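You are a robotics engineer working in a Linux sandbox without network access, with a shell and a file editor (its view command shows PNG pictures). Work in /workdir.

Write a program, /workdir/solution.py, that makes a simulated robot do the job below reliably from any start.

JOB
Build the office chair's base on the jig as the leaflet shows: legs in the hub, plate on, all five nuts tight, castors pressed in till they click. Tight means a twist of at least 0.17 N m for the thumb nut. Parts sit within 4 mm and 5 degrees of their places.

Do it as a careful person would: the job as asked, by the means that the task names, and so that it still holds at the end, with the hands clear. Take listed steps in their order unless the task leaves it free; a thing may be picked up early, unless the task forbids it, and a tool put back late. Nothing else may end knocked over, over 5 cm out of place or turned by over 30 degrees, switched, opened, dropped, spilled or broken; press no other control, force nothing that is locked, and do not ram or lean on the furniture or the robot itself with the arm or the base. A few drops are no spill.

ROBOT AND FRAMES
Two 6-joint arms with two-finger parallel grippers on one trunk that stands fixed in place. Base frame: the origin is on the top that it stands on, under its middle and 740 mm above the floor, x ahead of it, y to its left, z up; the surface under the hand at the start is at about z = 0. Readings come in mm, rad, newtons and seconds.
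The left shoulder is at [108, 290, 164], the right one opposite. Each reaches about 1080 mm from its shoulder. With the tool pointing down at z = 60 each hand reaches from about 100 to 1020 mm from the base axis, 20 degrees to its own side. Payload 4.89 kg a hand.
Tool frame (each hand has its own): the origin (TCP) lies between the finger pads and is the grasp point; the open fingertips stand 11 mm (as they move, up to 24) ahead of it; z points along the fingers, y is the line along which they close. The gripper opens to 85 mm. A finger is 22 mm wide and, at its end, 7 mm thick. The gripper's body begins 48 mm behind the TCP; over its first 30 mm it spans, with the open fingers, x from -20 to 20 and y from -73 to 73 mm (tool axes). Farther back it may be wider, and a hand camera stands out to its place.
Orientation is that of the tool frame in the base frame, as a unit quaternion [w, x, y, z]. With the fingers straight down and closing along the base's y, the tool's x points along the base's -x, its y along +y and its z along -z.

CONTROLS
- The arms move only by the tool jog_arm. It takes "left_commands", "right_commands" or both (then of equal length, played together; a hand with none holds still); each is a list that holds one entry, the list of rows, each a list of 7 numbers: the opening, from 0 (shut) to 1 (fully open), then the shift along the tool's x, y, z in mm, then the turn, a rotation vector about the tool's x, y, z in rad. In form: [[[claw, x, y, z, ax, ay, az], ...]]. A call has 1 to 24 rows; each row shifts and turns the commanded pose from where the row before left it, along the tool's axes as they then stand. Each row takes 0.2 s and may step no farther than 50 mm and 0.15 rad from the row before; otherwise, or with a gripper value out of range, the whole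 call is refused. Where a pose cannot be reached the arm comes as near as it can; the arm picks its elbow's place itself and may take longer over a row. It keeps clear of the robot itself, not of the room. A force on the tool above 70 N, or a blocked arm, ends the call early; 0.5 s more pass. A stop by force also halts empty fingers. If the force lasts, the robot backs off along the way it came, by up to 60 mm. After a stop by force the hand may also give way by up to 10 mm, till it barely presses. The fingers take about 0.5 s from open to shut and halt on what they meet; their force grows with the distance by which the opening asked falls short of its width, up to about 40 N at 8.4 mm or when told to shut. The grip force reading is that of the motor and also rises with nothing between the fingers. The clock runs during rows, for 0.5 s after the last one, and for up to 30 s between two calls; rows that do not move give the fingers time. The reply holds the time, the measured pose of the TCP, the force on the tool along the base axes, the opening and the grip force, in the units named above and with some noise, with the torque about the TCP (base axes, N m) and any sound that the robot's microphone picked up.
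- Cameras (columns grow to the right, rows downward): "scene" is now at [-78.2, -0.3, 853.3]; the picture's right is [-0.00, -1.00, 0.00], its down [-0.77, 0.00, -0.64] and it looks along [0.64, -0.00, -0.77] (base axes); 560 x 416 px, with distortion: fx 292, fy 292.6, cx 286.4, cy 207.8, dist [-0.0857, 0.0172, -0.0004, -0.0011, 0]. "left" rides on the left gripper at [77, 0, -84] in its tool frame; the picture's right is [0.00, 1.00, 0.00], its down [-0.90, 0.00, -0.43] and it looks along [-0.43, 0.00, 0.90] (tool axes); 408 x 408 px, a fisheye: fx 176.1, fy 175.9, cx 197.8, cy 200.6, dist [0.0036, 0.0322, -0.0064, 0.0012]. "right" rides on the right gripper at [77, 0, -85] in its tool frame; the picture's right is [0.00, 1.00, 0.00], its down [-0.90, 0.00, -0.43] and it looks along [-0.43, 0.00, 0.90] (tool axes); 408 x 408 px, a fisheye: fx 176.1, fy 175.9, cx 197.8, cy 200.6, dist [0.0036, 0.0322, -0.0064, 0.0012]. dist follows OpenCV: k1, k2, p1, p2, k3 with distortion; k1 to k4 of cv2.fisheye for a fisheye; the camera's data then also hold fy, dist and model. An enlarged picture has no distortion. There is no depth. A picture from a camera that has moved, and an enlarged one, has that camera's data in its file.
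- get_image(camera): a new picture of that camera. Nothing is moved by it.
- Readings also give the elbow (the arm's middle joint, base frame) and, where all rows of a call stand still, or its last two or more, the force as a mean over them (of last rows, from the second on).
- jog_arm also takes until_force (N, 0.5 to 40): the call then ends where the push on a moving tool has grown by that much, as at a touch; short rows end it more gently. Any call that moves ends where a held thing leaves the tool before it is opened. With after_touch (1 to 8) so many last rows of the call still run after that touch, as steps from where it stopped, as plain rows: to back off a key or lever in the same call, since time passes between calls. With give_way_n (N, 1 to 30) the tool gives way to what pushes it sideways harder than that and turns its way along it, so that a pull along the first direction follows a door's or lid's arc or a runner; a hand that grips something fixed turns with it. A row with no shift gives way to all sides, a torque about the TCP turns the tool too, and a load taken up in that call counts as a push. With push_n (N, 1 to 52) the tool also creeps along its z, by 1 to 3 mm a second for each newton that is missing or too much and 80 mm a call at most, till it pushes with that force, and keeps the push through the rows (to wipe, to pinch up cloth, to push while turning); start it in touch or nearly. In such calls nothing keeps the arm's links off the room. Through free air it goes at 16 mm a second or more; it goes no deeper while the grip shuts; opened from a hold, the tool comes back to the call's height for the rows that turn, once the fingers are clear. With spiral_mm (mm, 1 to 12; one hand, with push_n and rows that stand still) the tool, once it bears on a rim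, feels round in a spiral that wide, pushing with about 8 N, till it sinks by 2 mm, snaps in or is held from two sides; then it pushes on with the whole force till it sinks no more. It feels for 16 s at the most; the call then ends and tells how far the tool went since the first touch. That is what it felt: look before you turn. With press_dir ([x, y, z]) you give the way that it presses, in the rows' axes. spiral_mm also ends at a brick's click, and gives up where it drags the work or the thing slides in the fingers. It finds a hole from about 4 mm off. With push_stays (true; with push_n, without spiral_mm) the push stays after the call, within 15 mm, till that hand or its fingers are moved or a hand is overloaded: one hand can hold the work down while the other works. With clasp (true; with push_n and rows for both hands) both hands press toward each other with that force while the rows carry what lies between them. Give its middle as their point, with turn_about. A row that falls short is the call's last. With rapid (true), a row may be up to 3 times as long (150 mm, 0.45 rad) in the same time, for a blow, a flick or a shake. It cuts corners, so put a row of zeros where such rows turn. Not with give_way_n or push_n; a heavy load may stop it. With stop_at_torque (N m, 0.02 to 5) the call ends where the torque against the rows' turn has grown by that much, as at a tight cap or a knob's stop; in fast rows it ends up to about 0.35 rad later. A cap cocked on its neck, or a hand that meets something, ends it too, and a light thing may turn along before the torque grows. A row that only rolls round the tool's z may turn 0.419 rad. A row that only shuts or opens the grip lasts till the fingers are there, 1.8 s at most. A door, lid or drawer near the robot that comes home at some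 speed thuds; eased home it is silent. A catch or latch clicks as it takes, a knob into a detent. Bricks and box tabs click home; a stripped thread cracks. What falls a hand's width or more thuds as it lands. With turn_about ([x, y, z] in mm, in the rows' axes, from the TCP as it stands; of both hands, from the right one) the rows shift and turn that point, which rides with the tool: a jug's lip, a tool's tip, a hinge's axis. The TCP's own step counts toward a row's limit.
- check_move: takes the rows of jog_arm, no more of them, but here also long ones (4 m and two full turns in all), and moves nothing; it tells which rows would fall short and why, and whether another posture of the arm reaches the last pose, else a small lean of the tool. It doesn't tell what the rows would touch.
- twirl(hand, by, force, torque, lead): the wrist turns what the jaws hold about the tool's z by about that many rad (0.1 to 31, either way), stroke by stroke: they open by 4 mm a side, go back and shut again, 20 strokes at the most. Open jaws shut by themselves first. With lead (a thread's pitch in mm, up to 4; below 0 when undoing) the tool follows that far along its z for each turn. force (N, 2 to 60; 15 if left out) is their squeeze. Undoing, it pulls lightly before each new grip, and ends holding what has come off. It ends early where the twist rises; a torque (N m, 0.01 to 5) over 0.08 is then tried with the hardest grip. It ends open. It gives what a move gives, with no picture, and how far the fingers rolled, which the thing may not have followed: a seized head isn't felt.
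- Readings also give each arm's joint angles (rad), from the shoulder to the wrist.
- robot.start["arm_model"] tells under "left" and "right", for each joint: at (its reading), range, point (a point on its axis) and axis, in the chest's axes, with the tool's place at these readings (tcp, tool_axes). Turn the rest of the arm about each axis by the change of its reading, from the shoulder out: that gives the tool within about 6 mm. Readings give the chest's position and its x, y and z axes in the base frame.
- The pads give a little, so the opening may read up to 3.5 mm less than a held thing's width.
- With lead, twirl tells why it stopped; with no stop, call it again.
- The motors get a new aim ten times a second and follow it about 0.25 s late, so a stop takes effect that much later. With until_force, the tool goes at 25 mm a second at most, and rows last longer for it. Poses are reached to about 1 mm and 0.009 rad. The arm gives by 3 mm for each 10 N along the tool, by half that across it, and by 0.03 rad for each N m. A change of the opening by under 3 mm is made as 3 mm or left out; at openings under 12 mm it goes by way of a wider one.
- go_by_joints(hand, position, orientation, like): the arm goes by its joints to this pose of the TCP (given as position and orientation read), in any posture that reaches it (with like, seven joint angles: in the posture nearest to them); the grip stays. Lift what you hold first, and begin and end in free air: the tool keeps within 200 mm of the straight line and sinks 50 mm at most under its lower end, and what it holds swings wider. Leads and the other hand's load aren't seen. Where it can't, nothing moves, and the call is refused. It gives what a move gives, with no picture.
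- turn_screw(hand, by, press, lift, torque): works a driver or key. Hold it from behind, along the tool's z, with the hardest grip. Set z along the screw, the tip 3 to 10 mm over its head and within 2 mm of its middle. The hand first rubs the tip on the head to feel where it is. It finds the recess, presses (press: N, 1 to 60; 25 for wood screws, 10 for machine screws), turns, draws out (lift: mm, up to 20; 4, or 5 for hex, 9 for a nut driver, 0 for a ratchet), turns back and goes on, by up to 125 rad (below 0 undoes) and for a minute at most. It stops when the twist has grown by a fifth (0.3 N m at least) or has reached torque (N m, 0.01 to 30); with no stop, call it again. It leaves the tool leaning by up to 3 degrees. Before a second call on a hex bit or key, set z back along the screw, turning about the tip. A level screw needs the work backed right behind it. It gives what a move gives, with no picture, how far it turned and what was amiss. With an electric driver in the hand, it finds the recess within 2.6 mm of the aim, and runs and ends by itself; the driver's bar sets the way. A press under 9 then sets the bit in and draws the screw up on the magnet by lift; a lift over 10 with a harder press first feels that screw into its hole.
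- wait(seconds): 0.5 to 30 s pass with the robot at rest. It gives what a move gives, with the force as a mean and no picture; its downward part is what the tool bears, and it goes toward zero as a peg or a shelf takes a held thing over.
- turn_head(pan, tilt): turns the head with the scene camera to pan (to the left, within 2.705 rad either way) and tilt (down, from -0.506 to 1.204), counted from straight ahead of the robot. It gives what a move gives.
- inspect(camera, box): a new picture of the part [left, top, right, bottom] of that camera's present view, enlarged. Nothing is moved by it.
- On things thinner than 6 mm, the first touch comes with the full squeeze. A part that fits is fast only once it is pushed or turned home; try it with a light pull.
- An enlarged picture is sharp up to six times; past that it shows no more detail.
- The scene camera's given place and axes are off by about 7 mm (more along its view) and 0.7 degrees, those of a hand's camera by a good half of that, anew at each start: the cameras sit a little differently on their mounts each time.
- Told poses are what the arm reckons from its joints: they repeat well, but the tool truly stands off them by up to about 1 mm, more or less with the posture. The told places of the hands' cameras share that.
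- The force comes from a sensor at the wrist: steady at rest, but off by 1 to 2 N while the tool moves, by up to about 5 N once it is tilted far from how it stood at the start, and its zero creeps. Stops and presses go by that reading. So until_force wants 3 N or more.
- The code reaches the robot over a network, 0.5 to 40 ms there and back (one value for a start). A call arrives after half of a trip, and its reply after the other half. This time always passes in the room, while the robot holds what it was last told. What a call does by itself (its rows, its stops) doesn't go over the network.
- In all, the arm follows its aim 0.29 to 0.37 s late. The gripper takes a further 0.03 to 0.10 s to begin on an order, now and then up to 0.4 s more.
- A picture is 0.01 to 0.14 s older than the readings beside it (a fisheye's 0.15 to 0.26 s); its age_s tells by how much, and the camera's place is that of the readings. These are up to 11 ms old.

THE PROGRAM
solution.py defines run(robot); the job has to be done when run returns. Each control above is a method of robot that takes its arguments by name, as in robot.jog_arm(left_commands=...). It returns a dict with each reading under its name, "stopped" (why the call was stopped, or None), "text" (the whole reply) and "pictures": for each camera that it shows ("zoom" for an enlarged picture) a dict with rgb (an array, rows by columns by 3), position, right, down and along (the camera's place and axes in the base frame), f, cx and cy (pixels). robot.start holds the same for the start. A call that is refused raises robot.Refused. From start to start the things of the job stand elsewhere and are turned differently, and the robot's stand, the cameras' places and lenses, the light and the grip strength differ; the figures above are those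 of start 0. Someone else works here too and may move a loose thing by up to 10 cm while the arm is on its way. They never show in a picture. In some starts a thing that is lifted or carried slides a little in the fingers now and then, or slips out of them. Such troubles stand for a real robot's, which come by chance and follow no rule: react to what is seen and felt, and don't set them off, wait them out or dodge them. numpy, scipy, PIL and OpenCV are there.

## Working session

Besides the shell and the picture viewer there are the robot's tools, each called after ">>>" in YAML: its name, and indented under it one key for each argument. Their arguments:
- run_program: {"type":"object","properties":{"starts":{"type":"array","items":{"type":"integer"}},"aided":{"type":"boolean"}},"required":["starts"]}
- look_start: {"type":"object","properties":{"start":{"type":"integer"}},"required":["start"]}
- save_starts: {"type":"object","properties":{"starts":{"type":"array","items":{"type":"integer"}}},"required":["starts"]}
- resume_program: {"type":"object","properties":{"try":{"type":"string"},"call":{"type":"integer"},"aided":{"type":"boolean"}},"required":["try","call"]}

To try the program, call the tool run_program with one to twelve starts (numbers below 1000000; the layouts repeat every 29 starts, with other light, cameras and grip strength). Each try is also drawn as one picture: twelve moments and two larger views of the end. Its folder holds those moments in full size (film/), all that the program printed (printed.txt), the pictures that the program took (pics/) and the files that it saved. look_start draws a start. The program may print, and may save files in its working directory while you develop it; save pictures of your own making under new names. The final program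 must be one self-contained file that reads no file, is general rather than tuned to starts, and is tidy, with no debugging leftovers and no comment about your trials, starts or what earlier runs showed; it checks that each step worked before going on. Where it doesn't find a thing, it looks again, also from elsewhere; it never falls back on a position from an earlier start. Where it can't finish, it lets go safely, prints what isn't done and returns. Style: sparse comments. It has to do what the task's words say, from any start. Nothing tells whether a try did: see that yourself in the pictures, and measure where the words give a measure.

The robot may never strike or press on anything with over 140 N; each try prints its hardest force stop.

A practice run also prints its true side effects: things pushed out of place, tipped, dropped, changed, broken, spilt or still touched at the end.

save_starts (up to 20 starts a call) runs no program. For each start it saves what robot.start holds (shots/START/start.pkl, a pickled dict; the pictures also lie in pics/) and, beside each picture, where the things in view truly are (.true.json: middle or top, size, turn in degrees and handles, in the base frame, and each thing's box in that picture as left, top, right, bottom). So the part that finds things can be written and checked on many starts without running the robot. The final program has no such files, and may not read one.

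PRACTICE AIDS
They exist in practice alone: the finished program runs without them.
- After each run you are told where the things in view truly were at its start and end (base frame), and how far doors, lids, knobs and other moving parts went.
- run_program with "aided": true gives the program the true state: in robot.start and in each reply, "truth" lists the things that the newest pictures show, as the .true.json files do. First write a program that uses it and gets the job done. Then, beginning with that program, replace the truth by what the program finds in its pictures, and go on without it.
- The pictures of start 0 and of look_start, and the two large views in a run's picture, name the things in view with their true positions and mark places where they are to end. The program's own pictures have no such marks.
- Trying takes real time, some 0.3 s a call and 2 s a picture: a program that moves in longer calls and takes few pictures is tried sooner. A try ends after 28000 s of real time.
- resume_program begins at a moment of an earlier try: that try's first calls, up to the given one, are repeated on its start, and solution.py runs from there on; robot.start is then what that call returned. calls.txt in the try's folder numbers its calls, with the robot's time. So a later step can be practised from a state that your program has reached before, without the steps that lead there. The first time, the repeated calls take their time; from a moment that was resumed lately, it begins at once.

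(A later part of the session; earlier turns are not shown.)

```bash
cd /workdir/dev; cat e14.py; cat t16.py; cat lib.py | head -60; ls ../runs | tail -30; cut -c1-260 ../runs/028*/log.txt | tail -40
```

```text
MODE = 'c'
def tell(b, side='left'):
    b.call('get_image', camera=side)
    t = [(t['centre'], t['tilt']) for t in b.reading.get('truth', []) if 'nut' in t['name'] and norm(np.array(t['centre'][:2]) - (647, -110)) < 25]
    return t[0] if t else None
def run(robot):
    b = Bench.__new__(Bench); b.robot, b.reading, b.heard = robot, robot.start, ''; BENCH[0] = b
    b.arms = b.left, b.right = Arm(b, 'left'), Arm(b, 'right'); a = b.left; a.claw = 0
    b.body = lambda: np.zeros((0, 4))
    centre = shift(646.9, -109.9, 100.8) @ frame((0, 0, 0), a.pose[:3, :3])
    trials = [None] + [(r, ang) for r in (1.5, 2.2, 3) for ang in range(0, 360, 90)]
    for trial in trials:
        if trial:
            a.line(centre, stride=3, rest=1); a.grip(0); p0 = a.pose
            off = trial[0] * np.cos(np.radians(trial[1])), trial[0] * np.sin(np.radians(trial[1]))
            a.line(shift(z=8) @ p0, stride=2); a.line(shift(*off, 7) @ p0, rest=2); got = a.pose[:3, 3] - p0[:3, 3]
            a.line(shift(*off, -3) @ p0, stride=1, until_force=3)
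        else: p0 = centre; got = 0
        z1 = a.pose[:3, 3] - p0[:3, 3]; t1 = tell(b)
        if MODE == 'c':
            a.jog([a.aim @ turn('z', k) for k in (-6, -12, -6, 0, 6, 12, 18)], push_n=6)
        z2 = a.pose[:3, 3] - p0[:3, 3]; f2 = a.read('ft_force'); t2 = tell(b)
        a.grip(36.5); a.line(shift(z=2) @ a.aim); t3 = tell(b)
        print('trial', trial, got, '| touch', z1, t1, '| push', z2, f2, t2, '| free', t3)
        if t3 is None: break
# offline dry run of the planner on true layouts
exec(open('lib.py').read().replace('__file__','"lib.py"'))
print({name(Thing(s,None)):len(g) for s,g in GRASPS.items()})
SEED=int(os.environ.get('SEED',0))
class Dry(Job):
    def __init__(s,n):
        Job.__init__(s,FakeRobot(n)); s.bench=true_bench(n); s.leaflet_home=s.bench.leaflet.pose; s.steps.pop(0); s.log=[]; r=np.random.default_rng(n+SEED)
        for t in s.bench.loose(CASTORS):
            if abs(t.pose[2,1])>.9 and r.random()<.5: t.pose=t.pose@shift(*CASTOR.centre)@turn('x',180)@shift(*-CASTOR.centre)
    def study(s,arm,thing): return True
    def take(s,arm,thing,grasp):
        arm.load,arm.hold,arm.grasp=thing,inv(grasp.pose),grasp; arm.let_go=lambda: setattr(arm,'load',None); s.log.append(f'{arm.side[0].upper()}{name(thing)[:2]}{s.move.cost:.0f}')
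    def lift(s,arm): pass
    def set_down(s,arm,place): arm.load.pose=place.pose; arm.load=None; s.log[-1]+='>table'
    def insert(s,arm,place):
        if place.cost: s.log[-1]+='(SWIVEL)'
    def press_home(s,arm): return True
    def glance(s,arm,thing,slack=None): return Fit(thing.pose,1,1)
    def tighten(s,nut,seat):
        g=[g for g in GRASPS[NUT] if lean(g.pose)>179 and g.cost<1]
        c=min(awkwardness(a,[nut.pose],g,without(s.bench.things,nut)).min() for a in s.bench.arms)
        if c>2: s.log.append(f'twirl{c:.0f}')
    def slide_leaflet(s,goal):
        b=s.bench; c=plan(b.arms,b.things,[b.leaflet],[Place(goal)],[],Counter())
        s.log.append(f'LEAF{(goal-s.leaflet_home)[0,3]:.0f},{(goal-s.leaflet_home)[1,3]:.0f}[{c.arm.side[0]}{c.cost:.0f}]'); b.leaflet.pose=goal
    def recover(s): pass
ATTEMPTS=1
if __name__=='__main__':
  for n in map(int,sys.argv[1:]) if sys.argv[1:] else range(18):
    j=Dry(n); t0=time.time()
    for st in j.steps:
        ok=j.attempt(*st); j.log.append('|')
        if not ok: break
    j.move_leaflet(j.leaflet_home) if apart(j.leaflet_home,j.bench.leaflet.pose)[0]>15 else 0
    print(n,true_hub(n)[:2],' '.join(j.log),f'{time.time()-t0:.0f}s',flush=True)
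import glob,pickle,sys,time,os
HERE=os.path.dirname(os.path.abspath(__file__))
exec(compile(''.join(open(f).read() for f in sorted(glob.glob(HERE+'/src/[a-z]_*.py'))),'allsrc','exec'))
np.set_printoptions(precision=2,suppress=True,linewidth=190)
sys.path.insert(0,HERE+'/..')
def load(f): return pickle.load(open(f,'rb'))
def overlay(pic,items,sc=1.0,gam=0.7,crop=None):
    im=(255*(pic.data['rgb']/255.)**gam).astype('uint8'); im=cv2.resize(im,None,fx=sc,fy=sc,interpolation=cv2.INTER_CUBIC)
    for sh,T in items:
        for u,v in (pic.project(carry(T,pic.edges(sh,T,())[:,:3]))+.5)*sc-.5: cv2.circle(im,(int(round(u*8)),int(round(v*8))),6,(0,255,0),-1,cv2.LINE_AA,3)
    return im if crop is None else im[crop[1]:crop[3],crop[0]:crop[2]]
def sheet(ims,cols,out=HERE+'/../pics/m.png'):
    w=max(i.shape[1] for i in ims); h=max(i.shape[0] for i in ims); W=np.zeros((h*((len(ims)+cols-1)//cols),w*cols,3),'uint8')
    for k,i in enumerate(ims): W[k//cols*h:k//cols*h+i.shape[0],k%cols*w:k%cols*w+i.shape[1]]=i
    cv2.imwrite(out,W[...,::-1])
def told(s,h):
    q=s[h+'_orientation']; return frame(s[h+'_position'],Rotation.from_quat([*q[1:],q[0]]).as_matrix())
def jq(s,h): return np.delete(s[h+'_joint angles'],2)[None]
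def robot_balls(s):
    out=[]
    for h in('left','right'):
        b=hand_balls(s[h+'_gripper_width']); out+=[Linkage(h).balls(jq(s,h))[0],np.c_[carry(told(s,h),b[:,:3]),b[:,3]]]
    return np.vstack(out)
def true_things(n):
    import json; out={}
    for c in ('scene','left','right'):
        for t in json.load(open(f'{HERE}/../shots/{n}/pics/000_{c}.true.json'))['things']: out[(t['name'],tuple(t['centre']))]=t
    return [out[k] for k in sorted(out)]
def true_hub(n):
    L=[t['centre'] for t in true_things(n) if t['name']=='base leg']; return np.array([min(l[0] for l in L)+195,L[0][1]+401,62])
class FakeRobot:
    def __init__(s,n): s.start=load(f'{HERE}/../shots/{n}/start.pkl')
def rundir(run): return glob.glob(f'{HERE}/../runs/{run[0]:03d}_start{run[1]}' if isinstance(run,tuple) else f'{HERE}/../runs/{run:03d}_*')[0]
def getpic(run,n):
    d,m,b=load(f'{rundir(run)}/p{n:04d}.pkl'); d['rgb']=cv2.imdecode(d['rgb'],1); return Picture(d,m,b)
SH={'leg':LEG,'plate':PLATE,'nut':NUT,'castor':CASTOR}
def bench_at(run,name,n=0):
    st=load(f'{rundir(run)}/cp_{name}.pkl'); b=Bench(FakeRobot(n)); b.set_hub(st['hub']); b.leaflet.pose=st['leaflet']
    b.things+=[Thing(SH[k],T,l) for k,T,l in st['things']]; return b
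def show(T): return f"{T[:3,3]} ypr {Rotation.from_matrix(T[:3,:3]).as_euler('ZYX', degrees=True)}"
def maskim(b,p):
    cells,seen,col=b.patches(p); im=255*(sample(p.data['rgb'],p.project(cells))/255)**.7*np.where(seen,1,.4)[...,None]
    for k,c in((NUTS,(255,0,255)),(PLATES,(255,255,0)),(CASTORS,(0,255,255))): im[col[k]]=im[col[k]]*.6+np.array(c)*.4
    return im.astype('uint8')[::-1,::-1]
def true_bench(n):
    b=Bench(FakeRobot(n)); b.set_hub(shift(*true_hub(n))); b.leaflet.pose=load(HERE+'/leaflets.pkl')[n]
    for t in true_things(n):
        c=shift(*t['centre'])@turn('z',t['yaw'])
        if 'leg' in t['name']: sh,T=LEG,shift(t['centre'][0],t['centre'][1]-151,53.3)@turn('z',90)@turn('y',9.7)
        elif 'plate' in t['name']: sh,T=PLATE,c@turn('z',-18)@shift(z=-8.5)
        elif 'nut' in t['name']: sh,T=NUT,c@shift(z=-10.5)
        else: sh=CASTOR; T=c@(turn('x',90) if t['tilt']>60 else turn('y',t['tilt']))@shift(*-CASTOR.centre)
        b.things.append(Thing(sh,T,True))
    return b
def nm(t): return KINDS[t.shape].name if t.shape in KINDS else {ROOM:'room',JIG:'jig',HUB:'hub',LEAFLET:'leaflet',MAST:'mast'}[t.shape]
def why(arm,shape,poses,things,top=3):
    out=[]
    for P in poses:
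      for g in GRASPS[shape]:
        T=P@g.pose
012_start0
013_start0
014_start0
015_start0
016_start0
017_start0
018_start0
019_start0
020_start0
021_start0
022_start1
022_start13
022_start6
023_start10
023_start11
023_start12
023_start13
023_start2
023_start3
023_start4
023_start5
023_start6
023_start7
023_start8
023_start9
024_start0
025_start6
026_start6
027_start5
028_start5
    #2 t=1166.0 jog_arm {'push_n': 6} p=[646.9, -109.0, 101.1] F=[-2.5, 6.7, 5.3] w=24.5 g=49.8 []
trial None 0 | touch [-0.2 -1.2  0.9] ([647.0, -111.0, 82.0], 2) | push [0.  0.9 0.3] [-2.5, 6.7, 5.3] ([647.0, -109.0, 81.0], 0) | free ([647.0, -109.0, 81.0], 0)
    #11 t=1175.4 jog_arm {'until_force': 3} p=[646.8, -109.7, 101.1] F=[-0.9, -1.4, -2.5] w=22.8 g=49.8 ['stopped in row 4 (left hand): TOUCH']
    #13 t=1177.5 jog_arm {'push_n': 6} p=[646.6, -109.5, 101.0] F=[-2.0, -0.1, 5.4] w=22.8 g=50.1 []
trial (1.5, 0) [0.  0.  0.1] | touch [0.1 0.  0.1] ([647.0, -109.0, 81.0], 0) | push [-0.1  0.2  0. ] [-2.0, -0.1, 5.4] ([647.0, -109.0, 81.0], 0) | free ([647.0, -109.0, 81.0], 0)
    #22 t=1187.2 jog_arm {'until_force': 3} p=[646.7, -109.4, 100.7] F=[-0.5, -0.8, 0.7] w=24.0 g=49.6 ['stopped in row 4 (left hand): TOUCH']
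    #24 t=1189.3 jog_arm {'push_n': 6} p=[646.5, -109.2, 100.6] F=[-3.2, 0.8, 7.4] w=24.0 g=49.4 []
trial (1.5, 90) [0.  0.1 0.1] | touch [0.  0.2 0.1] ([647.0, -109.0, 81.0], 0) | push [-0.2  0.4  0. ] [-3.2, 0.8, 7.4] ([647.0, -109.0, 81.0], 0) | free ([647.0, -109.0, 81.0], 0)
    #35 t=1201.0 jog_arm {'push_n': 6} p=[646.0, -109.5, 101.8] F=[2.8, 0.4, 5.5] w=22.8 g=49.9 []
trial (1.5, 180) [-0.5 -0.5  1.1] | touch [-0.6 -0.5  1.1] ([647.0, -109.0, 81.0], 0) | push [-0.8 -0.2  1. ] [2.8, 0.4, 5.5] ([647.0, -109.0, 81.0], 0) | free ([647.0, -109.0, 81.0], 0)
    #44 t=1210.1 jog_arm {'until_force': 3} p=[646.8, -109.4, 100.5] F=[0.1, 0.2, 1.1] w=24.5 g=50.2 ['stopped in row 4 (left hand): TOUCH']
    #46 t=1212.2 jog_arm {'push_n': 6} p=[646.7, -109.3, 100.4] F=[-2.3, 1.0, 5.6] w=24.5 g=49.6 []
trial (1.5, 270) [ 0.  -0.1  0.1] | touch [ 0.  -0.1  0.1] ([647.0, -109.0, 81.0], 0) | push [-0.1  0.   0. ] [-2.3, 1.0, 5.6] ([647.0, -109.0, 81.0], 0) | free ([647.0, -109.0, 81.0], 0)
    #55 t=1221.2 jog_arm {'until_force': 3} p=[647.0, -109.6, 103.2] F=[-4.1, 0.6, -5.7] w=22.4 g=49.9 ['stopped in row 3 (left hand): TOUCH']
    #57 t=1223.3 jog_arm {'push_n': 6} p=[646.7, -109.5, 103.1] F=[-7.0, 1.7, 6.5] w=22.4 g=49.6 []
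trial (2.2, 0) [0.4 0.4 1.9] | touch [0.5 0.4 1.8] ([647.0, -109.0, 81.0], 0) | push [0.2 0.5 1.7] [-7.0, 1.7, 6.5] ([647.0, -109.0, 81.0], 0) | free ([647.0, -109.0, 81.0], 0)
    #66 t=1232.5 jog_arm {'until_force': 3} p=[646.8, -109.5, 101.5] F=[-0.1, -1.9, 0.4] w=24.0 g=49.8 ['stopped in row 4 (left hand): TOUCH']
    #68 t=1234.6 jog_arm {'push_n': 6} p=[646.6, -109.4, 101.5] F=[-2.2, 0.4, 5.5] w=24.0 g=49.8 []
trial (2.2, 90) [0.  0.1 0.1] | touch [0.1 0.1 0.1] ([647.0, -109.0, 81.0], 0) | push [-0.1  0.2  0.1] [-2.2, 0.4, 5.5] ([647.0, -109.0, 81.0], 0) | free ([647.0, -109.0, 81.0], 0)
    #77 t=1243.6 jog_arm {'until_force': 3} p=[646.0, -110.1, 102.0] F=[-0.7, -0.6, -1.4] w=22.8 g=49.6 ['stopped in row 3 (left hand): TOUCH']
    #79 t=1245.7 jog_arm {'push_n': 6} p=[645.6, -109.7, 101.9] F=[-1.8, 0.4, 5.8] w=22.8 g=49.9 []
trial (2.2, 180) [-0.4 -0.3  1.6] | touch [-0.3 -0.3  1.6] ([647.0, -109.0, 81.0], 0) | push [-0.7  0.1  1.5] [-1.8, 0.4, 5.8] ([647.0, -109.0, 81.0], 0) | free ([647.0, -109.0, 81.0], 0)
    #88 t=1254.7 jog_arm {'until_force': 3} p=[646.6, -109.8, 101.2] F=[-1.0, 0.2, 0.1] w=24.0 g=50.0 ['stopped in row 3 (left hand): TOUCH']
    #90 t=1256.8 jog_arm {'push_n': 6} p=[646.4, -109.6, 101.1] F=[-2.0, 0.7, 5.2] w=24.0 g=49.2 []
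trial (2.2, 270) [ 0.  -0.1  0.1] | touch [ 0.  -0.2  0. ] ([647.0, -109.0, 81.0], 0) | push [-0.2  0.  -0.1] [-2.0, 0.7, 5.2] ([647.0, -109.0, 80.0], 0) | free ([647.0, -109.0, 80.0], 0)
    #99 t=1265.7 jog_arm {'until_force': 3} p=[647.3, -109.2, 101.9] F=[-1.8, 0.2, -1.6] w=22.4 g=49.4 ['stopped in row 3 (left hand): TOUCH']
    #101 t=1267.8 jog_arm {'push_n': 6} p=[647.2, -109.2, 101.9] F=[-1.7, 0.2, 5.1] w=22.4 g=50.0 []
trial (3, 0) [0.6 0.1 1.9] | touch [0.6 0.1 1.8] ([647.0, -109.0, 80.0], 0) | push [0.5 0.1 1.8] [-1.7, 0.2, 5.1] ([647.0, -109.0, 80.0], 0) | free ([647.0, -109.0, 80.0], 0)
    #110 t=1277.1 jog_arm {'until_force': 3} p=[646.9, -109.3, 101.1] F=[-0.4, -1.6, 0.7] w=24.5 g=50.0 ['stopped in row 4 (left hand): TOUCH']
    #112 t=1279.2 jog_arm {'push_n': 6} p=[646.8, -109.2, 101.0] F=[-1.6, -0.5, 6.2] w=24.5 g=50.4 []
trial (3, 90) [0.1 0.3 0. ] | touch [0.2 0.3 0. ] ([647.0, -109.0, 80.0], 0) | push [ 0.1  0.4 -0.1] [-1.6, -0.5, 6.2] ([647.0, -109.0, 80.0], 0) | free ([647.0, -109.0, 80.0], 0)
    #121 t=1288.7 jog_arm {'until_force': 3} p=[646.0, -110.1, 102.7] F=[-1.1, -0.9, -1.8] w=22.8 g=49.5 ['stopped in row 5 (left hand): TOUCH']
    #123 t=1290.8 jog_arm {'push_n': 6} p=[645.7, -109.7, 102.6] F=[-1.1, -0.4, 6.2] w=22.8 g=49.6 []
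trial (3, 180) [-0.3 -0.4  1.3] | touch [-0.3 -0.4  1.3] ([647.0, -109.0, 80.0], 0) | push [-0.6  0.   1.2] [-1.1, -0.4, 6.2] ([647.0, -109.0, 80.0], 0) | free ([647.0, -109.0, 80.0], 0)
    #132 t=1299.9 jog_arm {'until_force': 3} p=[646.6, -109.6, 100.7] F=[0.5, -1.2, 1.1] w=24.0 g=49.9 ['stopped in row 2 (left hand): TOUCH']
    #134 t=1302.0 jog_arm {'push_n': 6} p=[646.5, -109.4, 100.6] F=[-2.0, 1.0, 6.8] w=24.0 g=49.5 []
trial (3, 270) [ 0.  -0.2  0.2] | touch [ 0.  -0.3  0.1] ([647.0, -109.0, 80.0], 0) | push [-0.1 -0.1  0. ] [-2.0, 1.0, 6.8] ([647.0, -109.0, 80.0], 0) | free ([647.0, -109.0, 80.0], 0)
```

```bash
cd /workdir/dev; cat s3.py; python3 s3.py 23 | cut -c1-200 | head -70
```

```text
import re,glob,sys,numpy as np
A=lambda x:np.array(x.replace(',',' ').split(),float)
for d in sorted(glob.glob(f'../runs/{sys.argv[1]}_*'),key=lambda s:int(s.split('start')[1])):
    L=open(d+'/log.txt').read().split('\n'); out={}
    for i,l in enumerate(L):
        m=re.match(r'\s+(glance|hover) leg \[\d+\] \[(.*?)\] (\S+) (\S+) \| est-true \[(.*?)\] yaw (\S+) tilt (\S+)',l)
        if m and float(m[7])<5:
            k=round(float(m[6])/72); a=np.radians(72*k); e=A(m[2])[:2]-A(m[5])[:2]
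            out.setdefault(k%5,[]).append(f"{m[1][0]}{e@[-np.sin(a),np.cos(a)]:.1f}/{float(m[6])-72*k:.0f}")
    print(d[12:],'  |  '.join(' '.join(v) for k,v in sorted(out.items())))
```

```bash
cd /workdir/dev; python3 s3.py 023 | cut -c1-250 | head -70; grep -h "hover leg" ../runs/023*/log.txt | cut -c1-160 | head -60
```

```text
start2 g-1.0/0 h-1.0/0  |  g-0.2/0 h-0.3/0 h-0.3/0  |  g0.1/0 h0.2/0  |  g0.8/0 h0.8/0 h0.3/0 h0.8/0  |  g1.5/0 h1.5/0
start3 
start4 g0.0/0 h0.0/0  |  g-0.2/0 h-0.1/0 h-0.5/0  |  g0.6/0 h0.5/0  |  g0.2/0 h0.2/0  |  g-0.0/0 h-0.0/0
start5 g-0.5/0 h-0.5/0  |  g0.5/0 h0.5/0 h0.8/0 h0.5/0  |  g-0.8/0 h-0.9/0 h-0.9/0 h-0.9/0  |  g0.3/0 h0.4/0  |  g1.8/0 h1.8/0
start6 g-1.1/-1 h-1.1/-1  |  g1.3/0 h2.3/1  |  g0.2/0 h0.2/0 h0.3/0 h0.2/-1 h-0.7/-1 h-0.6/-1  |  g-0.2/0 h-0.3/0  |  g-0.0/0 h-0.0/0
start7 g-1.4/-1  |  g1.4/0  |  g1.5/0  |  g-0.2/0
start8 g0.1/0 h0.1/0  |  g0.0/0 h0.1/0 h0.3/0  |  g0.7/0 h0.1/0 h0.2/0 h0.3/0  |  g-0.2/0 h-0.3/0  |  g0.6/0 h0.6/0
start9 g-0.1/0 h-0.2/0  |  g0.6/0 h0.6/0 h-1.0/-1  |  g0.2/0 h0.2/0  |  g-1.0/0  |  g-0.2/0 h-0.2/0
start10 g0.4/0  |  g0.8/0  |  g0.4/1
start11 g-2.0/0  |  g-1.3/0  |  g0.5/0
start12 g-0.3/0  |  g0.5/0  |  g0.7/0  |  g-2.1/-1
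start13 g0.8/0  |  g0.4/0
    hover leg [354] [ 0.4  0.5 -0.  -0.  -0.  -0.2] 0.89 14 | est-true [-0.8  1.5  1.8] yaw 0.0 tilt 0
    hover leg [384] [ 1.2  0.8 -0.   0.   0.   0.1] 0.77 15 | est-true [-0.1  0.8  1.8] yaw -144.0 tilt 0
    hover leg [403] [ 0.   1.9 -0.   0.  -0.   0. ] 1.00 34 | est-true [-1.2  0.6  1.8] yaw -72.0 tilt 0
    hover leg [435] [ 0.4  0.1 -0.  -0.  -0.   0.3] 0.93 33 | est-true [0.2 0.4 1.8] yaw 72.0 tilt 0
    hover leg [452] [-0.2 -0.1  0.  -0.   0.   0.1] 0.97 34 | est-true [-0.4  0.2  1.9] yaw 72.0 tilt 0
    hover leg [505] [ 1.  -1.4 -0.   0.  -0.   0. ] 0.74 14 | est-true [-0.2 -0.3  1.8] yaw 144.0 tilt 0
    hover leg [525] [ 0.6  0.2  0.   0.   0.  -0.1] 0.92 36 | est-true [0.3 0.3 1.9] yaw -144.0 tilt 0
    hover leg [532] [ 1.6  0.6  0.  -0.   0.  -0. ] 0.95 34 | est-true [0.3 0.7 1.9] yaw -144.0 tilt 0
    hover leg [359] [-0.3 -0.1 -0.   0.  -0.  -0. ] 0.89 98 | est-true [-0.6 -0.8  1.8] yaw 72.0 tilt 0
    hover leg [377] [-2.3 -0.4 -0.   0.  -0.   0. ] 0.94 20 | est-true [-1.6 -0.4  1.8] yaw 0.0 tilt 0
    hover leg [409] [ 0.5 -0.6 -0.  -0.  -0.   0.1] 0.84 86 | est-true [0.  0.4 1.8] yaw 144.0 tilt 0
    hover leg [428] [-0.6 -0.  -0.   0.  -0.  -0. ] 1.00 35 | est-true [-0.8  0.7  1.8] yaw -72.0 tilt 0
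    hover leg [474] [-0.1 -1.1  0.   0.   0.  -0. ] 0.89 59 | est-true [-0.5 -0.8  1.9] yaw 72.0 tilt 0
    hover leg [522] [ 0.4 -0.1 -0.   0.  -0.  -0.4] 0.66 6 | est-true [-0.  -0.1  1.8] yaw -144.0 tilt 0
    hover leg [422] [-0.5  0.8 -0.  -0.   0.   0.4] 0.86 64 | est-true [0.3 1.8 1.8] yaw 72.0 tilt 0
    hover leg [439] [-2.8  0.7 -0.   0.  -0.   0. ] 0.98 25 | est-true [-2.2  1.2  1.8] yaw 0.0 tilt 0
    hover leg [472] [ 1.1  0.5 -0.   0.   0.  -0.1] 0.92 49 | est-true [-0.3  0.4  1.8] yaw 144.0 tilt 0
    hover leg [491] [ 0.7  1.2 -0.  -0.  -0.   0.3] 1.00 35 | est-true [-1.   0.6  1.8] yaw -72.0 tilt 0
    hover leg [524] [-0.2  1.4  0.  -0.   0.  -0. ] 0.90 13 | est-true [0.6 1.3 1.9] yaw 72.0 tilt 0
    hover leg [540] [-1.5 -0.6 -0.   0.  -0.   0. ] 1.00 35 | est-true [-0.7  0.3  1.8] yaw 72.0 tilt 0
    hover leg [570] [-0.7  0.7 -0.  -0.  -0.  -0. ] 0.63 9 | est-true [-2.1  0.6  1.8] yaw 144.0 tilt 0
    hover leg [592] [ 0.2  0.7  0.   0.   0.  -0. ] 0.98 42 | est-true [-0.5  0.7  1.9] yaw -144.0 tilt 0
    hover leg [689] [-0.1 -0.2 -0.1  0.  -0.   0.1] 0.89 56 | est-true [-1.5 -0.3  1.8] yaw 144.0 tilt 0
    hover leg [388] [-0.4  0.6 -0.  -0.  -0.   0. ] 0.67 11 | est-true [-1.   1.3  1.8] yaw 144.0 tilt 0
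    hover leg [424] [-1.  -2.9  0.1  0.  -0.  -0. ] 0.95 16 | est-true [ 0.3 -1.8  1.9] yaw -1.0 tilt 0
    hover leg [467] [ 1.3 -1.2  0.  -0.   0.  -0.3] 0.90 98 | est-true [ 0.7 -0.4  1.9] yaw 144.0 tilt 0
    hover leg [485] [ 0.   0.4 -0.   0.  -0.  -0. ] 1.00 36 | est-true [0.  0.5 1.8] yaw -72.0 tilt 0
    hover leg [540] [-2.7 -0.9  0.  -0.   0.   0.4] 0.89 31 | est-true [-0.1 -0.3  1.9] yaw 73.0 tilt 0
    hover leg [580] [ 1.9 -0.8 -0.  -0.   0.  -0.1] 0.90 32 | est-true [ 1.2 -0.1  1.8] yaw 143.0 tilt 0
    hover leg [598] [ 0.9  0.6  0.   0.   0.  -0.3] 0.96 33 | est-true [0.9 0.2 1.9] yaw -144.0 tilt 0
    hover leg [651] [ 2.   0.   0.  -0.   0.  -0.3] 0.92 20 | est-true [ 1.3 -0.3  1.9] yaw 143.0 tilt 0
    hover leg [670] [ 1.7 -0.1 -0.   0.  -0.  -0.4] 0.99 32 | est-true [ 1.1 -0.4  1.8] yaw 143.0 tilt 0
    hover leg [375] [ 0.2  0.9  0.  -0.   0.   0.1] 0.97 31 | est-true [0.4 1.2 1.9] yaw 72.0 tilt 0
    hover leg [391] [ 0.7  0.4  0.   0.  -0.  -0. ] 0.98 28 | est-true [0.7 0.3 1.9] yaw 0.0 tilt 0
    hover leg [420] [ 1.1 -0.6  0.   0.   0.  -0.1] 0.88 47 | est-true [ 1.  -0.4  1.9] yaw 144.0 tilt 0
    hover leg [438] [ 0.1  1.5 -0.  -0.  -0.   0.1] 1.00 35 | est-true [-0.1  0.2  1.8] yaw -72.0 tilt 0
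    hover leg [469] [0.1 0.2 0.  0.  0.  0.1] 0.97 75 | est-true [ 0.2 -0.5  1.9] yaw 72.0 tilt 0
    hover leg [523] [ 1.4 -0.5  0.   0.   0.  -0.1] 0.71 6 | est-true [ 1.4 -0.3  1.9] yaw 144.0 tilt 0
    hover leg [545] [-0.2  0.1  0.   0.   0.  -0. ] 0.99 42 | est-true [0.6 0.3 1.9] yaw -144.0 tilt 0
    hover leg [596] [ 2.1 -0.3  0.   0.   0.  -0. ] 0.93 69 | est-true [1.  0.9 1.9] yaw 144.0 tilt 0
    hover leg [374] [-0.1  0.6 -0.  -0.  -0.   0.2] 0.85 66 | est-true [ 0.3 -0.1  1.8] yaw 72.0 tilt 0
    hover leg [391] [-0.4  0.2 -0.   0.  -0.   0. ] 0.98 28 | est-true [0.1 0.4 1.8] yaw 0.0 tilt 0
    hover leg [423] [ 0.8  0.  -0.   0.  -0.   0. ] 0.83 22 | est-true [1.1 0.  1.8] yaw 144.0 tilt 0
    hover leg [441] [-0.4  0.9 -0.   0.  -0.  -0.1] 1.00 42 | est-true [ 0.2 -0.3  1.8] yaw -72.0 tilt 0
    hover leg [507] [ 1.  -1.1 -0.   0.  -0.  -0.3] 0.90 41 | est-true [0.4 0.3 1.8] yaw 71.0 tilt 0
```

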